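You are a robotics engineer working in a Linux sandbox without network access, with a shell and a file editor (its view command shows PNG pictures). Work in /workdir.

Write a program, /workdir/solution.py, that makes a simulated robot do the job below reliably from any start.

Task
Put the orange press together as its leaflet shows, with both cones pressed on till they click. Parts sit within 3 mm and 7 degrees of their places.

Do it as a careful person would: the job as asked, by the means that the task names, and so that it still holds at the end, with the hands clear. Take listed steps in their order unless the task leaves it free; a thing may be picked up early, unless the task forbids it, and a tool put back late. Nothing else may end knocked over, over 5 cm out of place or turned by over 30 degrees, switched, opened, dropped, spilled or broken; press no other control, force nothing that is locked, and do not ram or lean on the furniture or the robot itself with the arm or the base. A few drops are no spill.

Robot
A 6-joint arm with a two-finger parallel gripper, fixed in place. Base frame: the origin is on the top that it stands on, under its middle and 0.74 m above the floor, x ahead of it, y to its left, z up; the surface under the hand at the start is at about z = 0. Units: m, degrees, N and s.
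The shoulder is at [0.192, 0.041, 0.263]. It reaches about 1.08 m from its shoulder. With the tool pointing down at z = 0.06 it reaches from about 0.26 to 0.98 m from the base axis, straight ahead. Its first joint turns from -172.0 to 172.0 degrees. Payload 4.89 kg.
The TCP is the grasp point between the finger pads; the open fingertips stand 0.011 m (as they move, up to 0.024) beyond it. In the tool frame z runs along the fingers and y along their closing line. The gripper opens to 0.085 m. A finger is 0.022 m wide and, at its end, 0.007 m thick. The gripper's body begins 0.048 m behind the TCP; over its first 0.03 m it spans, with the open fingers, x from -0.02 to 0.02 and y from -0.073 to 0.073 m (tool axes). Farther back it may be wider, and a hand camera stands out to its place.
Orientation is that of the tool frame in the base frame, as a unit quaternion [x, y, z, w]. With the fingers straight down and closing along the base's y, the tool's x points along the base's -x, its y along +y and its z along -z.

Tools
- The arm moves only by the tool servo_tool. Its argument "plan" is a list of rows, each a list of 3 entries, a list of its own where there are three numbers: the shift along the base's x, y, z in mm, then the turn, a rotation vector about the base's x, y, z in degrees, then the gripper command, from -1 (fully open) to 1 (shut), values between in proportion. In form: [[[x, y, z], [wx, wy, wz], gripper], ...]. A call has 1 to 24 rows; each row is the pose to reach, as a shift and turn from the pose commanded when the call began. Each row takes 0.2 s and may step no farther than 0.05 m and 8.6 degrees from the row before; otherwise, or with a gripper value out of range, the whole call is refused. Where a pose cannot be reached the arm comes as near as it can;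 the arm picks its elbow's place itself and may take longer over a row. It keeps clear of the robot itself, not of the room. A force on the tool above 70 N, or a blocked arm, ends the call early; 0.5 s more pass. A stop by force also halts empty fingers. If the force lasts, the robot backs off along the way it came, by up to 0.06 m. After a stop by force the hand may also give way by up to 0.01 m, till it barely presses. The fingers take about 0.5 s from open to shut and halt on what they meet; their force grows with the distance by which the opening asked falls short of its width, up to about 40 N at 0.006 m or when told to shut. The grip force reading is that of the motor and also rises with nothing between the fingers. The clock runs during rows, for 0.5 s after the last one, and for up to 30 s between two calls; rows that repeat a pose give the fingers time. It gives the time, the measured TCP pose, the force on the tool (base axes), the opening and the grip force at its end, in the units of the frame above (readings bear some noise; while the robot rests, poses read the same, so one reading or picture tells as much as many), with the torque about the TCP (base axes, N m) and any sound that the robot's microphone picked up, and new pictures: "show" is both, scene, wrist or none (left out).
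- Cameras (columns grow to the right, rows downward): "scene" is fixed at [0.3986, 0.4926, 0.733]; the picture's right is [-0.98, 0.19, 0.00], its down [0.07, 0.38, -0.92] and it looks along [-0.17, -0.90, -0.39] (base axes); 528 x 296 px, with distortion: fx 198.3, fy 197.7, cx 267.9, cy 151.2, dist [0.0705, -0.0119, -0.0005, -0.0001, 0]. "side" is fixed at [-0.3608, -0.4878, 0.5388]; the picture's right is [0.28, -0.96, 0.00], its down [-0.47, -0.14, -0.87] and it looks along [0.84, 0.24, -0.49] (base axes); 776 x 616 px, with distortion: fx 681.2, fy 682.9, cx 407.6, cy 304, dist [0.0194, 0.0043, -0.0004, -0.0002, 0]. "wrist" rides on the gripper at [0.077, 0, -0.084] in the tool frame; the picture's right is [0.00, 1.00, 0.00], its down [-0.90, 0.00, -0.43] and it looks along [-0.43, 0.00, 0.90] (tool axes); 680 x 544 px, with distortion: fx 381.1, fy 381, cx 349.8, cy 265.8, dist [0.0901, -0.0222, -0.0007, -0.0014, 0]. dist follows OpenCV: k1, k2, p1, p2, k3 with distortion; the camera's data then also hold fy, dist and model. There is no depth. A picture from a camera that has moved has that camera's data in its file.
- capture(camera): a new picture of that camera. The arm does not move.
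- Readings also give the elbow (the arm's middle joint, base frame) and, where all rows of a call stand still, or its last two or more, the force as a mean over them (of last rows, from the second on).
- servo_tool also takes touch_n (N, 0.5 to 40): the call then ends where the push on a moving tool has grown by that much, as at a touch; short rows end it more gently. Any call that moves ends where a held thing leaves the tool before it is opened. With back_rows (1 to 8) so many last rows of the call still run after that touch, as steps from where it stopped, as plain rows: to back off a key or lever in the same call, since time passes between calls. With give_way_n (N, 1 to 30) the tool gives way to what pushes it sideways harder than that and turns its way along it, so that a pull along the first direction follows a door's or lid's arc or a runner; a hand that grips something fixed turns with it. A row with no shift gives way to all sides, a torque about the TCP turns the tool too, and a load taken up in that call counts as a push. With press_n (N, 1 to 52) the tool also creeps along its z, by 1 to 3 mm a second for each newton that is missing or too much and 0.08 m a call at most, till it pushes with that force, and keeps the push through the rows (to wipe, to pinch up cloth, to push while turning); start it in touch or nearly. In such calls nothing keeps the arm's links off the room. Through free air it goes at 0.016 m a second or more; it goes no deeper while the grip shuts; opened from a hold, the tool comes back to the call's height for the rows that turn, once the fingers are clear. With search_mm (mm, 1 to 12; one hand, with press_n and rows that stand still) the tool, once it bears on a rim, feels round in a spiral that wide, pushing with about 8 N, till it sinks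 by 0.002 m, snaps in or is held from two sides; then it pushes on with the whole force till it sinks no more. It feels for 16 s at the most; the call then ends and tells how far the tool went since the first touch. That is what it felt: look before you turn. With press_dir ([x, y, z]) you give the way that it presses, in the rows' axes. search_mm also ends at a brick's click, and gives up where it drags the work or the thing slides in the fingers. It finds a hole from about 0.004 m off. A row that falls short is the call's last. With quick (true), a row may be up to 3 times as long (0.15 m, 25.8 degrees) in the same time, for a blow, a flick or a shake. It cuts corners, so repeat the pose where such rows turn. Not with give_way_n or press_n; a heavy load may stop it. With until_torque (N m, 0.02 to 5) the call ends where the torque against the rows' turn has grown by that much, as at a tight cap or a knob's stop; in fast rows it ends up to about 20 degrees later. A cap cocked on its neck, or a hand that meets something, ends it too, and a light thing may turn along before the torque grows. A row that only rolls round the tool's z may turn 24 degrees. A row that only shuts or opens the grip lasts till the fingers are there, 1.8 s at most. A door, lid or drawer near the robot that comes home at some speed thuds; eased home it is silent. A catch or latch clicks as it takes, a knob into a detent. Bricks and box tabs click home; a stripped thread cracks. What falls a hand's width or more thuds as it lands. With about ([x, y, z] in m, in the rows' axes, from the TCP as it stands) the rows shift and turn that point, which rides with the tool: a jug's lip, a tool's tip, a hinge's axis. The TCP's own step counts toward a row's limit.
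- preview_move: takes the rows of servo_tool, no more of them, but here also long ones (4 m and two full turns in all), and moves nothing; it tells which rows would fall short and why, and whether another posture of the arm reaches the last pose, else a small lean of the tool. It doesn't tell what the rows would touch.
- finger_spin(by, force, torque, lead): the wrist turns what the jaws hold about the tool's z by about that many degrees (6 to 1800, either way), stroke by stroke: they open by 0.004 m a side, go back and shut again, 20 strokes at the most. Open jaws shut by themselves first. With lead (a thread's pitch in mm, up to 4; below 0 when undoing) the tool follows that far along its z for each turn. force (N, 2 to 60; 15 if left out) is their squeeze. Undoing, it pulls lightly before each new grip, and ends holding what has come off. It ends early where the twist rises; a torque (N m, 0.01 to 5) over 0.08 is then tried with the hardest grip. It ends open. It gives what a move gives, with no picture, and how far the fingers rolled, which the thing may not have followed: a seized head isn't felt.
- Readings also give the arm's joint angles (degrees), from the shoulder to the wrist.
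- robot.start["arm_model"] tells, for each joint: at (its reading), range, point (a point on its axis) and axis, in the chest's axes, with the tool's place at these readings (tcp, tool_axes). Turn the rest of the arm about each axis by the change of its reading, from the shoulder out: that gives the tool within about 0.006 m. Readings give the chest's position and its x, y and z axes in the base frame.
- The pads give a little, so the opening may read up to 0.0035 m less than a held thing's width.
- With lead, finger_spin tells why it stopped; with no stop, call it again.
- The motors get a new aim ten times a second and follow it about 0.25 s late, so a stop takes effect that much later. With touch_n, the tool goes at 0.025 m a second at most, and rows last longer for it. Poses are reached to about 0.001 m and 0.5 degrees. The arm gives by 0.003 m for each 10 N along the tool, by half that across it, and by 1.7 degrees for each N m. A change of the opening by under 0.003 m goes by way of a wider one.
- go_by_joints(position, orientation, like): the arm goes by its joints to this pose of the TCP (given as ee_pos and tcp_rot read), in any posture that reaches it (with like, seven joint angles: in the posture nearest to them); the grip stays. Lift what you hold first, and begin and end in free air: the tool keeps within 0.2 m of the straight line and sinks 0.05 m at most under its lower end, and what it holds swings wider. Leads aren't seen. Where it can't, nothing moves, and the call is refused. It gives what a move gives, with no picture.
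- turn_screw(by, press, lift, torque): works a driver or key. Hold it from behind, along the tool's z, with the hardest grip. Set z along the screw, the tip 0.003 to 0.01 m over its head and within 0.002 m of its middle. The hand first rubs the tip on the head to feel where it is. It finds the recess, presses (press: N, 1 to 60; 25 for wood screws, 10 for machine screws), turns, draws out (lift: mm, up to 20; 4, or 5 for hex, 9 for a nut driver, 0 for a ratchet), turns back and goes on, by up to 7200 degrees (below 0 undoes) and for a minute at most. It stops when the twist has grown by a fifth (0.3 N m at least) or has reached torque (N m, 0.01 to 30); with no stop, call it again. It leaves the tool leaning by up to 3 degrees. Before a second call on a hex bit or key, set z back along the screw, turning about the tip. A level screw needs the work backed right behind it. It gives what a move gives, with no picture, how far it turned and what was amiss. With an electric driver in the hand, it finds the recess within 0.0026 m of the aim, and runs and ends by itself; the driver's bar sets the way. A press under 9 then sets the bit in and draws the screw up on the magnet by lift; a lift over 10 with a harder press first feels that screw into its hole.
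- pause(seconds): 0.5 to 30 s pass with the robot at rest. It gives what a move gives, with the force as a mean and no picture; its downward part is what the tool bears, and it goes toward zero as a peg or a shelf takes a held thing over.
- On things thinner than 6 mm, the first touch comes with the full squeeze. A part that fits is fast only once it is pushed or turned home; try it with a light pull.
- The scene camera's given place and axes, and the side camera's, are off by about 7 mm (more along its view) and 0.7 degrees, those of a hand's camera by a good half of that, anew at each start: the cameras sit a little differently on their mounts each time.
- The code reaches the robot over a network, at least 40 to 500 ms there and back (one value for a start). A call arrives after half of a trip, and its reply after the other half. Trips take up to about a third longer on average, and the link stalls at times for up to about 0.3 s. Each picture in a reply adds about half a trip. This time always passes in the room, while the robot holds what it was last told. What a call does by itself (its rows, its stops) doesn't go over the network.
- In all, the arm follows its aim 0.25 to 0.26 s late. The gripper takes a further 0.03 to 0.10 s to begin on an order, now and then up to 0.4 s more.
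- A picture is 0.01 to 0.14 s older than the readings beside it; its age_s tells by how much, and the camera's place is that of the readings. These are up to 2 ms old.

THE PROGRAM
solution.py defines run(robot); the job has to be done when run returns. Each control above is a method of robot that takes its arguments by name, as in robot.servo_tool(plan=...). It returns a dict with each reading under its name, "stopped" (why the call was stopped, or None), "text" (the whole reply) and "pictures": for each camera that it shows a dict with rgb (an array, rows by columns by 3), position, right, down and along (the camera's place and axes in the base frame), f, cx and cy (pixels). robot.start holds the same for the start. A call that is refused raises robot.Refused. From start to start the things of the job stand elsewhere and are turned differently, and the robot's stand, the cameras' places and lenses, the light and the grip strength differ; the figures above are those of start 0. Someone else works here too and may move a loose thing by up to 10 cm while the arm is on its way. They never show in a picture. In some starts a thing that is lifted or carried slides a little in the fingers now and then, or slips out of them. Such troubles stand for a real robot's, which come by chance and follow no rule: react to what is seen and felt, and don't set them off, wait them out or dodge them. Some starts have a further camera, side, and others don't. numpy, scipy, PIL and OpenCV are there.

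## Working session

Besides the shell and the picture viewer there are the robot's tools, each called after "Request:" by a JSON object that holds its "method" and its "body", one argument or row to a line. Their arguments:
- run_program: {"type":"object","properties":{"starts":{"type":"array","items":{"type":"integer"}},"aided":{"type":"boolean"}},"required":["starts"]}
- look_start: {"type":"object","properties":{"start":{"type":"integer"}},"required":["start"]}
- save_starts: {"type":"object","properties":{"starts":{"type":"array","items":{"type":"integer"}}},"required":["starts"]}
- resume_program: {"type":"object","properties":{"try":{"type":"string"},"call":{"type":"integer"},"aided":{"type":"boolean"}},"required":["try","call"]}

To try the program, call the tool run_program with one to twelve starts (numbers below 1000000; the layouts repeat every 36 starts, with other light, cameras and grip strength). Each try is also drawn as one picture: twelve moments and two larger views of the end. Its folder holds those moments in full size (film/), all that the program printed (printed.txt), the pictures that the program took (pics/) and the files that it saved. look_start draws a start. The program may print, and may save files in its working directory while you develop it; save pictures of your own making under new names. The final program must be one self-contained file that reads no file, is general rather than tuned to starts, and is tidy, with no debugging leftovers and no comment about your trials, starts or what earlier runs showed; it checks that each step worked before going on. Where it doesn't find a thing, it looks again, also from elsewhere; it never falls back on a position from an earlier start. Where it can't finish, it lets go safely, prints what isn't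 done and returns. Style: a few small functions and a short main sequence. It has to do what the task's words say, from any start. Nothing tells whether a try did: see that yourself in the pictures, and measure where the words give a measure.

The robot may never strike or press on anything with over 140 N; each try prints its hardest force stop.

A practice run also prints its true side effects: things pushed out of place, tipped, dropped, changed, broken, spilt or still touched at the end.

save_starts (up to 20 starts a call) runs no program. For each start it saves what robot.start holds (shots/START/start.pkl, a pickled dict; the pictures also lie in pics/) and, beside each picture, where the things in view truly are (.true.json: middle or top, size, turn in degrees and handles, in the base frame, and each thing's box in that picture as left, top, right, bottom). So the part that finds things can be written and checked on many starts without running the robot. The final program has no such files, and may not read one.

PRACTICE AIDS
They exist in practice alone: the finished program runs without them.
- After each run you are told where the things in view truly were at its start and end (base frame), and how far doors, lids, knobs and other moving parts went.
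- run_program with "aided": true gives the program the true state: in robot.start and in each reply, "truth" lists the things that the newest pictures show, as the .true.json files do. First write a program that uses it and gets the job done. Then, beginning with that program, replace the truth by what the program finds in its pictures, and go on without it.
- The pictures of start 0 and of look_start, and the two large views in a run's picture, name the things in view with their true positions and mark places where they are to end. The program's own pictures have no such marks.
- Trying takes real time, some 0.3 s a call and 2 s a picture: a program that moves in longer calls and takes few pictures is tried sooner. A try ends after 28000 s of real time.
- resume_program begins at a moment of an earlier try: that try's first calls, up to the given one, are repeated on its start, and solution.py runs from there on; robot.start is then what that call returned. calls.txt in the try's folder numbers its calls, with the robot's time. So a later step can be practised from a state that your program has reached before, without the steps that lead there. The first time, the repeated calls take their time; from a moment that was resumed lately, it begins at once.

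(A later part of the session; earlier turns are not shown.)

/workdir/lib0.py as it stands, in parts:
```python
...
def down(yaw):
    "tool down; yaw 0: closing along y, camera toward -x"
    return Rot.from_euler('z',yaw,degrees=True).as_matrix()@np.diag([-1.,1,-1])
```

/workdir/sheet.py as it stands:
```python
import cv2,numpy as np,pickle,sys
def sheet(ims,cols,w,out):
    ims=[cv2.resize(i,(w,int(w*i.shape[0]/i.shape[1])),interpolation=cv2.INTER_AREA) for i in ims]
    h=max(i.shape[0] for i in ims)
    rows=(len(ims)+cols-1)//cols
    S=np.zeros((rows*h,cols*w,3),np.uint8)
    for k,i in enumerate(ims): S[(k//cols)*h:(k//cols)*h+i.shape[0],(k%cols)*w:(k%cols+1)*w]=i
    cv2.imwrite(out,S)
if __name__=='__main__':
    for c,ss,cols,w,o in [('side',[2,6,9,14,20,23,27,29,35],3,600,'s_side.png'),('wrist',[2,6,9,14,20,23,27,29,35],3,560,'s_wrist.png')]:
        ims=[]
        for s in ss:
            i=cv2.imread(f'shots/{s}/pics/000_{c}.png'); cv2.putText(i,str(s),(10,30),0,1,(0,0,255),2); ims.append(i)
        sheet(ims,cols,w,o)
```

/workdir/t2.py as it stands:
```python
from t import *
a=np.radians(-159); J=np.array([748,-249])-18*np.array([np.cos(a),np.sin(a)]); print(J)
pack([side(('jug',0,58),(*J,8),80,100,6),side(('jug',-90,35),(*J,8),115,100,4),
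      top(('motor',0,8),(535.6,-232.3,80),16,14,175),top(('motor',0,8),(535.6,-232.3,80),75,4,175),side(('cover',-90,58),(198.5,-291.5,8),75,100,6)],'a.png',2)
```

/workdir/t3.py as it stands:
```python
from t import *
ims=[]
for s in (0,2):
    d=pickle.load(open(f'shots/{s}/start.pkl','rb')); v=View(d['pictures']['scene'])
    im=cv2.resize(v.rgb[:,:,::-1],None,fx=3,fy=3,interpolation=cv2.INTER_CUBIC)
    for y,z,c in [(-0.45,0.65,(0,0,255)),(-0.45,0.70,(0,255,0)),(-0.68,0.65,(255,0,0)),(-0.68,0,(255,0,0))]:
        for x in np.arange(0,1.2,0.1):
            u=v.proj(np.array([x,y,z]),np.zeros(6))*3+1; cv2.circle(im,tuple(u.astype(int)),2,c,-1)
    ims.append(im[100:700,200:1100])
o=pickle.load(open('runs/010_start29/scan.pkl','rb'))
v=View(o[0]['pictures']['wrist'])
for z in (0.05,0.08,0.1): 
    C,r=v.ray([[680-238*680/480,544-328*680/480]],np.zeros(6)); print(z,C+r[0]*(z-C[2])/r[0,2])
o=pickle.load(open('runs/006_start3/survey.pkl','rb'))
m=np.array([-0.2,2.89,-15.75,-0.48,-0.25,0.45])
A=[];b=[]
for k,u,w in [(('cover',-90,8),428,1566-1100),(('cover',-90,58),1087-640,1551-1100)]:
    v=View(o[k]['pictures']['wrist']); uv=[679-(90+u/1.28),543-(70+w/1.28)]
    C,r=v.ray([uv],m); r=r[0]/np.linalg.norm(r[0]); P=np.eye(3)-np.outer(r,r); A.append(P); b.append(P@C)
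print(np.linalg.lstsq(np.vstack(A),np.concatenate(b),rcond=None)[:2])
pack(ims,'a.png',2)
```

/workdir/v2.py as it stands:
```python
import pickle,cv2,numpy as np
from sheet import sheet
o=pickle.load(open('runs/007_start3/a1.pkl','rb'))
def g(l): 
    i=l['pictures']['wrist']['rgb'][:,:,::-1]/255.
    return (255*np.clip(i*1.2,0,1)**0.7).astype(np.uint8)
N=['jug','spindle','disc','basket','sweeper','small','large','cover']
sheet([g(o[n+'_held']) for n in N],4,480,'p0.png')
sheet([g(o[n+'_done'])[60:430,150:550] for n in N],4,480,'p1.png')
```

View /workdir/a.png

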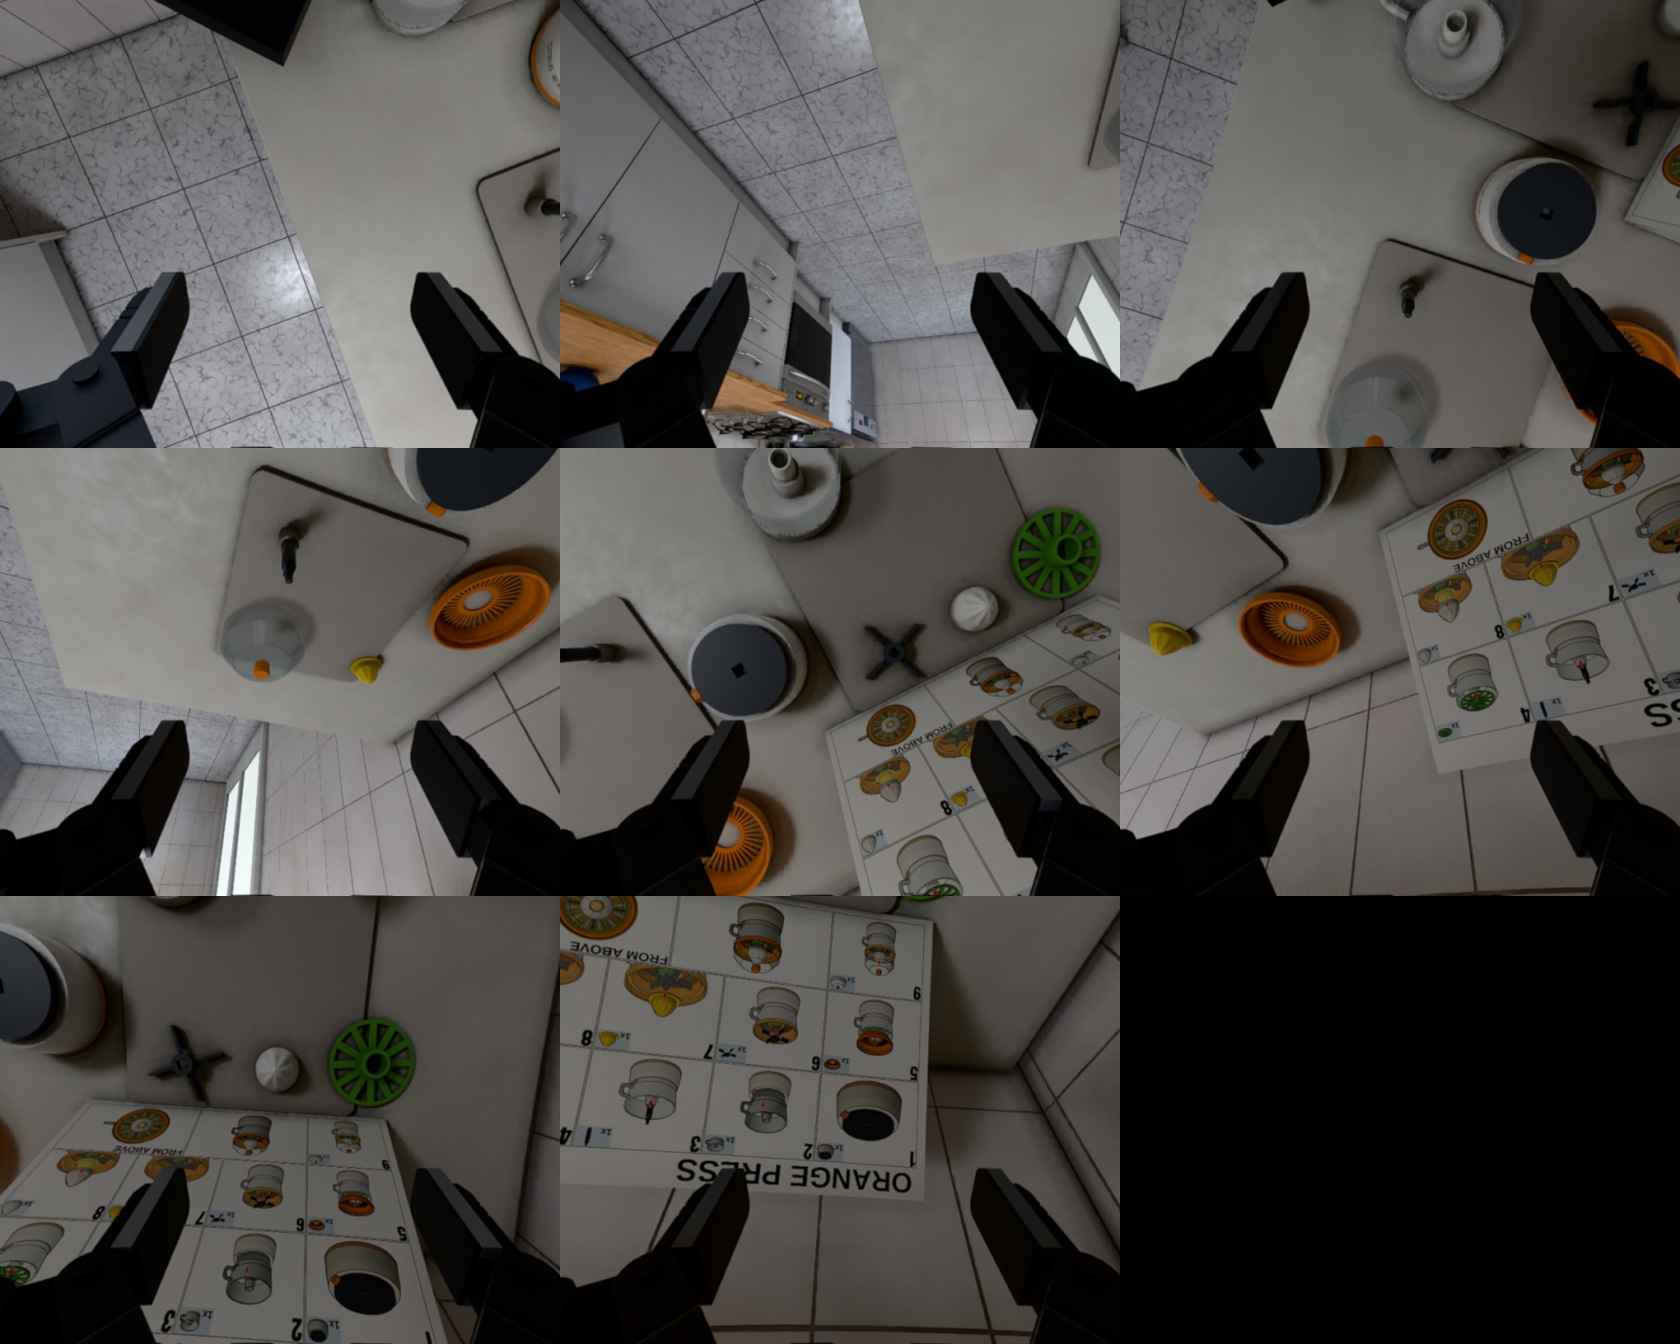

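```bash
cd /workdir && cat > c1.py <<'E'
import pickle,cv2,numpy as np
from sheet import sheet
o=pickle.load(open('runs/006_start3/survey.pkl','rb'))
ims=[]
for k,l in o.items():
    if k[2]==8: continue
    i=l['pictures']['wrist']['rgb'][:,:,::-1].copy()
    ims.append(cv2.convertScaleAbs(i[40:400,130:570],alpha=1.4))
sheet(ims,4,440,'a.png')
o=pickle.load(open('runs/007_start3/a1.pkl','rb'))
ims=[]
for n in 'jug spindle disc basket sweeper small large cover'.split():
    for s in ('held','done'):
        i=o[n+'_'+s]['pictures']['wrist']['rgb'][:,:,::-1].copy()
        ims.append(cv2.convertScaleAbs(i,alpha=1.4))
sheet(ims,4,480,'p0.png')
E
python3 c1.py
```

```text
(no output)
```

View /workdir/a.png

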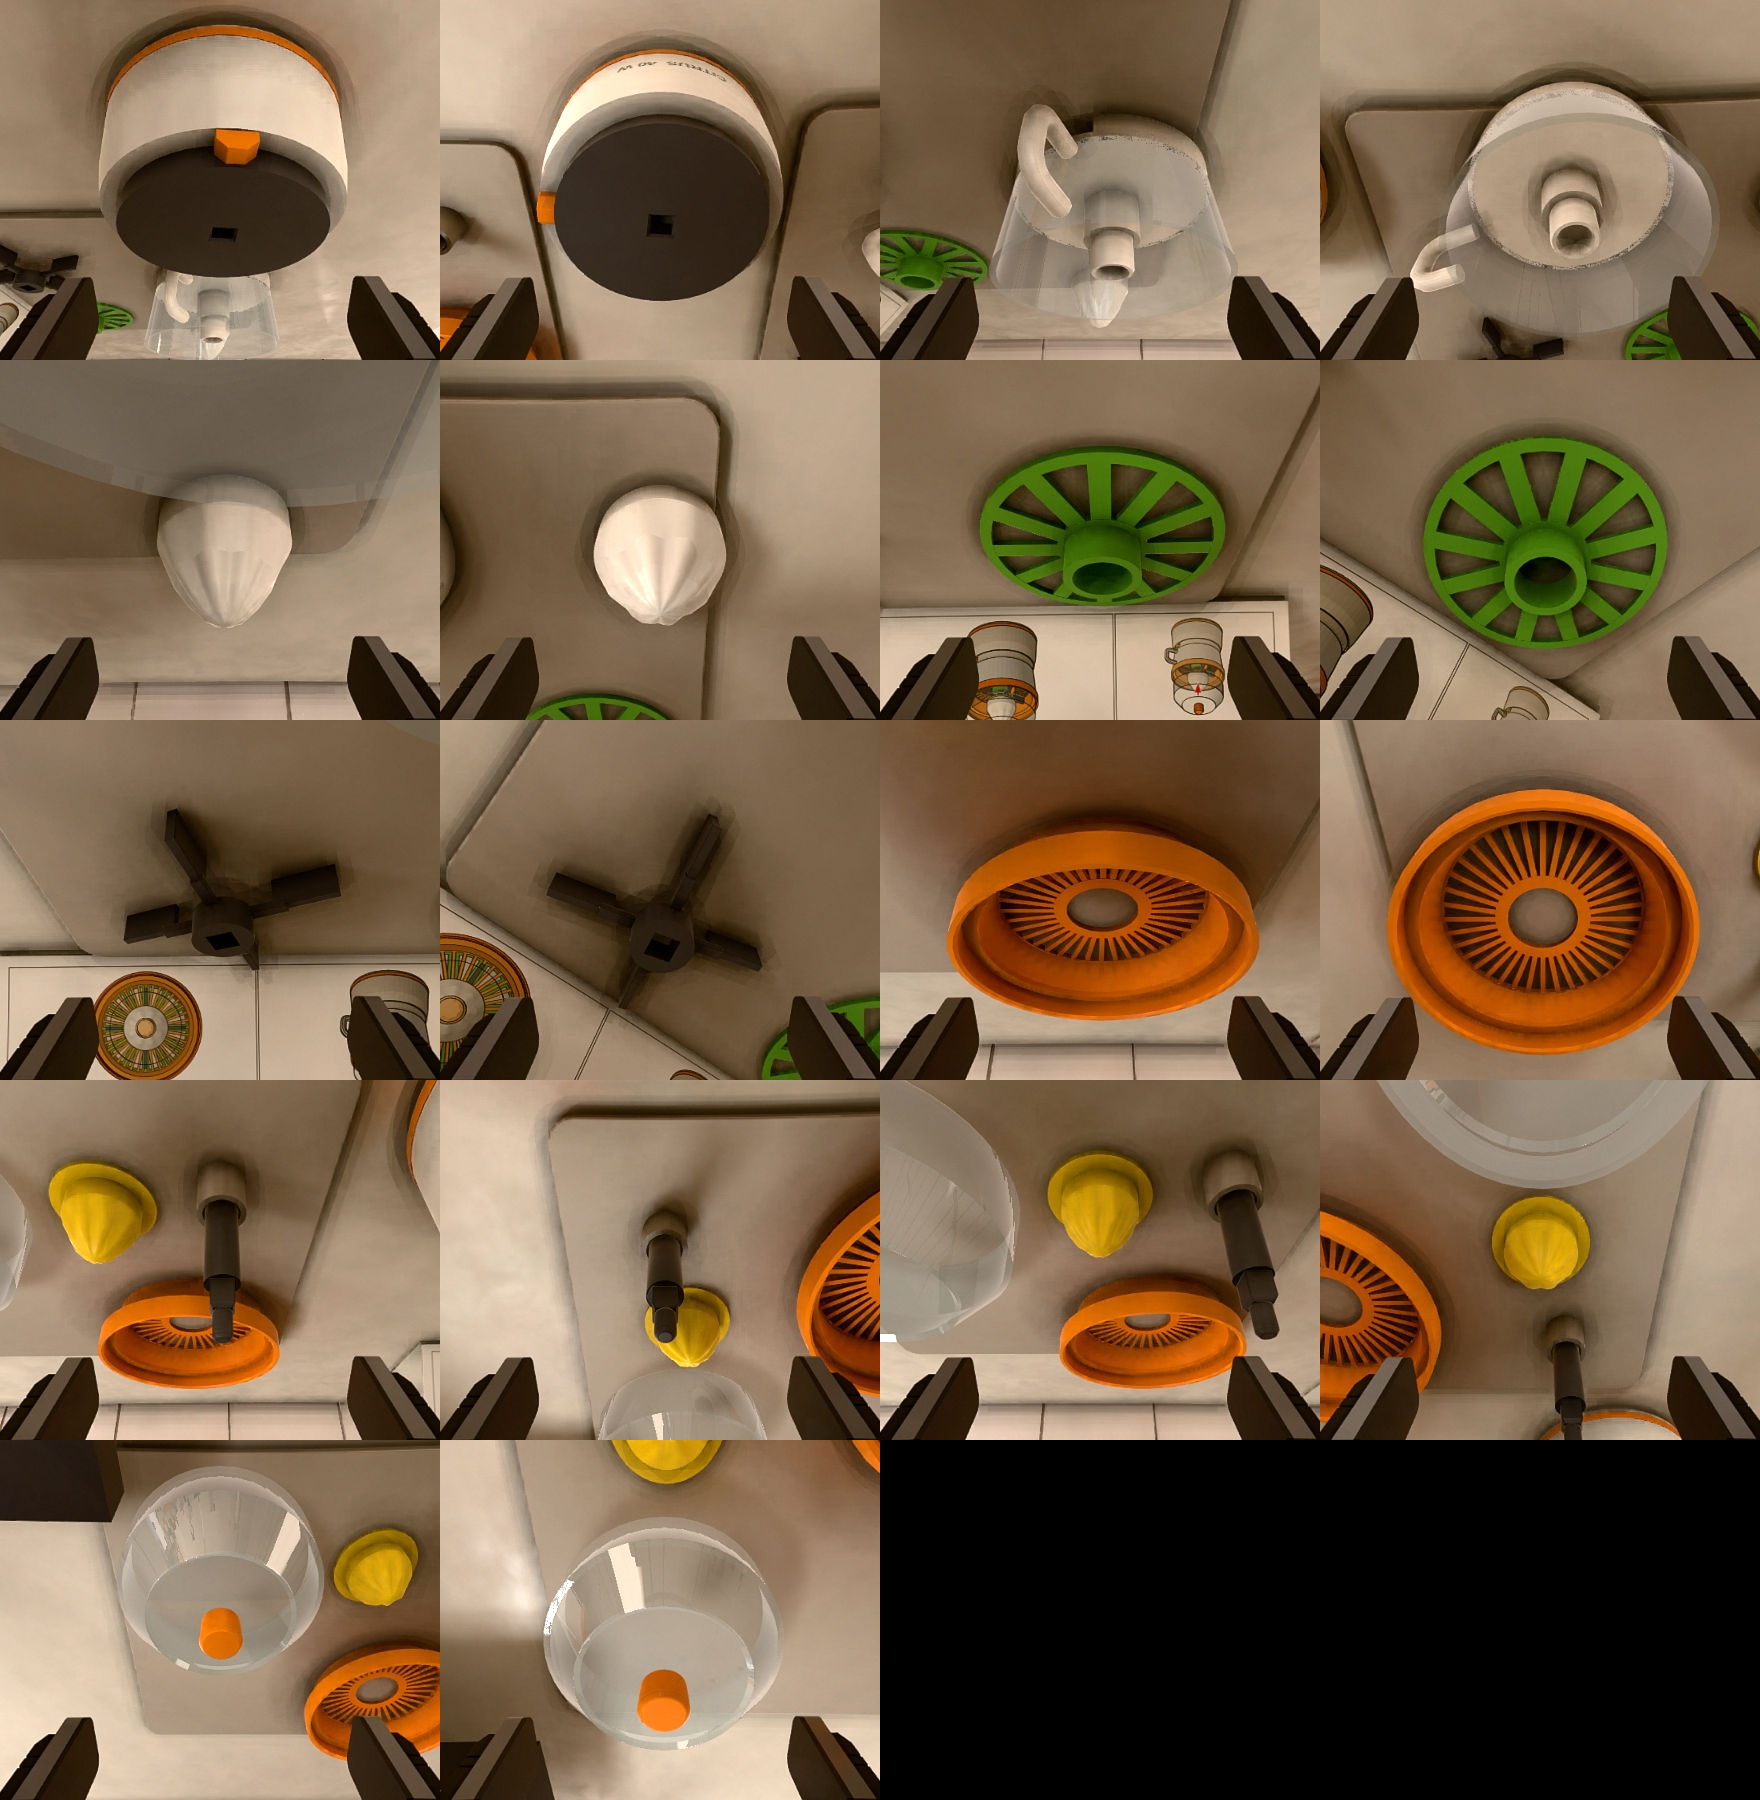

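View /workdir/p0.png

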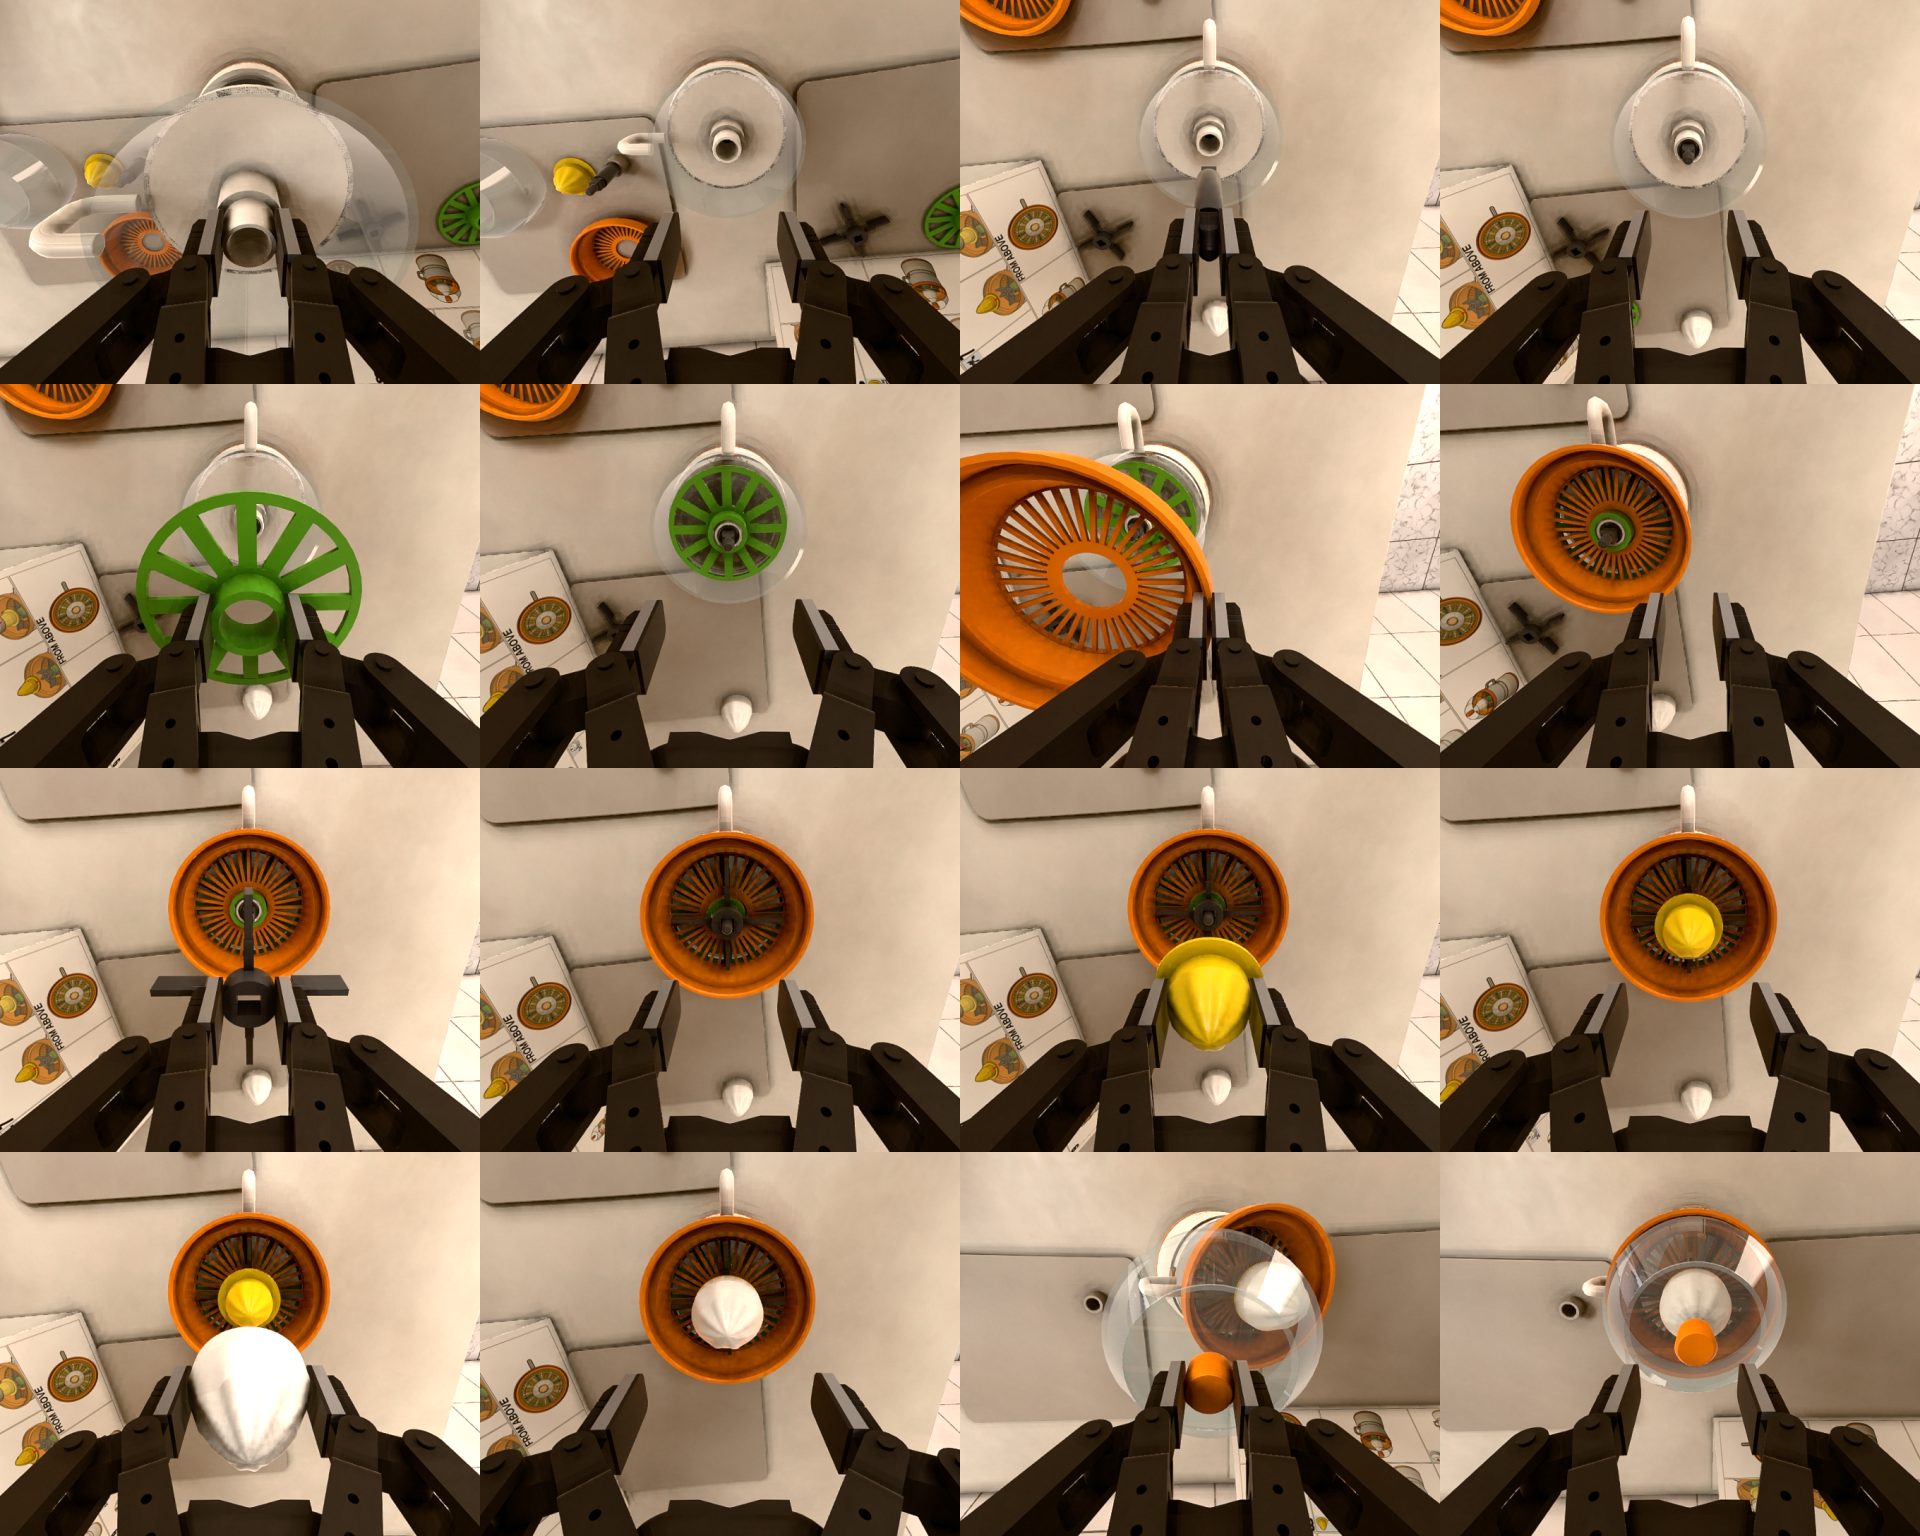

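```bash
cd /workdir && df -h . | tail -1; ls runs/007_start3 runs/007_start3/pics | head -30; head -5 runs/007_start3/calls.txt; cat runs/007_start3/pics/$(ls runs/007_start3/pics | grep json | sed -n 4p); python3 - <<'E'
import pickle
o=pickle.load(open('runs/007_start3/a1.pkl','rb'))
for k in ('small_over','small_done','large_over','large_done','cover_done'):
    print(k,[(t['name'],t['centre'],t['yaw'],t['tilt']) for t in o[k]['truth'] if 'cone' in t['name'] or k=='cover_done'])
p=o['small_done']['pictures']['wrist']; print({k:v for k,v in p.items() if k!='rgb'})
E
```

```text
/dev/vda        252G  1.7G   80G   3% /
runs/007_start3:
a1.pkl
calls.txt
film
film.png
pics
printed.txt
solution.py

runs/007_start3/pics:
000_scene.json
000_scene.png
000_side.json
000_side.png
000_wrist.json
000_wrist.png
005_wrist.json
005_wrist.png
011_wrist.json
011_wrist.png
015_wrist.json
015_wrist.png
020_wrist.json
020_wrist.png
027_wrist.json
027_wrist.png
032_wrist.json
032_wrist.png
038_wrist.json
038_wrist.png
1 1.1 s servo_tool
2 4.5 s servo_tool
3 6.6 s servo_tool
4 7.6 s servo_tool
5 9.2 s servo_tool
{"position": [0.7372, -0.1737, 0.212], "right": [0.9336, 0.3583, 0.0047], "down": [0.3211, -0.8421, 0.4333], "along": [0.1593, -0.4031, -0.9012], "f": 381.1, "cx": 349.8, "cy": 265.8, "fy": 381.0, "dist": [0.0901, -0.0222, -0.0007, -0.0014, 0], "model": "radial", "age_s": 0.029}small_over [('small cone', [0.535, -0.233, 0.202], 174.0, 0), ('large cone', [0.924, -0.252, 0.034], -6.0, 0)]
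small_done [('small cone', [0.535, -0.232, 0.171], 174.0, 0), ('large cone', [0.924, -0.252, 0.034], -6.0, 0)]
large_over [('small cone', [0.535, -0.232, 0.171], 174.0, 0), ('large cone', [0.536, -0.232, 0.226], -10.0, 0)]
large_done [('small cone', [0.535, -0.232, 0.171], 176.0, 0), ('large cone', [0.535, -0.232, 0.179], -8.0, 0)]
cover_done [('press motor', [0.541, -0.227, 0.04], 175.0, 0), ('juice jug', [0.522, -0.226, 0.104], 177.0, 0), ('drive spindle', [0.541, -0.227, 0.116], 171.0, 0), ('pulp disc', [0.54, -0.228, 0.123], -180.0, 0), ('strainer basket', [0.54, -0.229, 0.136], 177.0, 0), ('pulp sweeper', [0.541, -0.228, 0.137], 171.0, 0), ('dust cover', [0.54, -0.229, 0.188], 175.0, 0), ('small cone', [0.541, -0.227, 0.171], 170.0, 0), ('large cone', [0.541, -0.227, 0.179], -14.0, 0), ('parts board', [0.79, -0.338, 0.004], -179.0, 0), ('parts board', [0.277, -0.362, 0.016], 180.0, 0)]
{'position': array([ 0.4587, -0.227 ,  0.3571]), 'right': array([0.0844, 0.9964, 0.0028]), 'down': array([ 0.8989, -0.0774,  0.4313]), 'along': array([ 0.43  , -0.0339, -0.9022]), 'f': 381.1, 'cx': 349.8, 'cy': 265.8, 'fy': 381.0, 'dist': array([ 0.0901, -0.0222, -0.0007, -0.0014,  0.    ]), 'model': 'radial', 'age_s': 0.034}
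```

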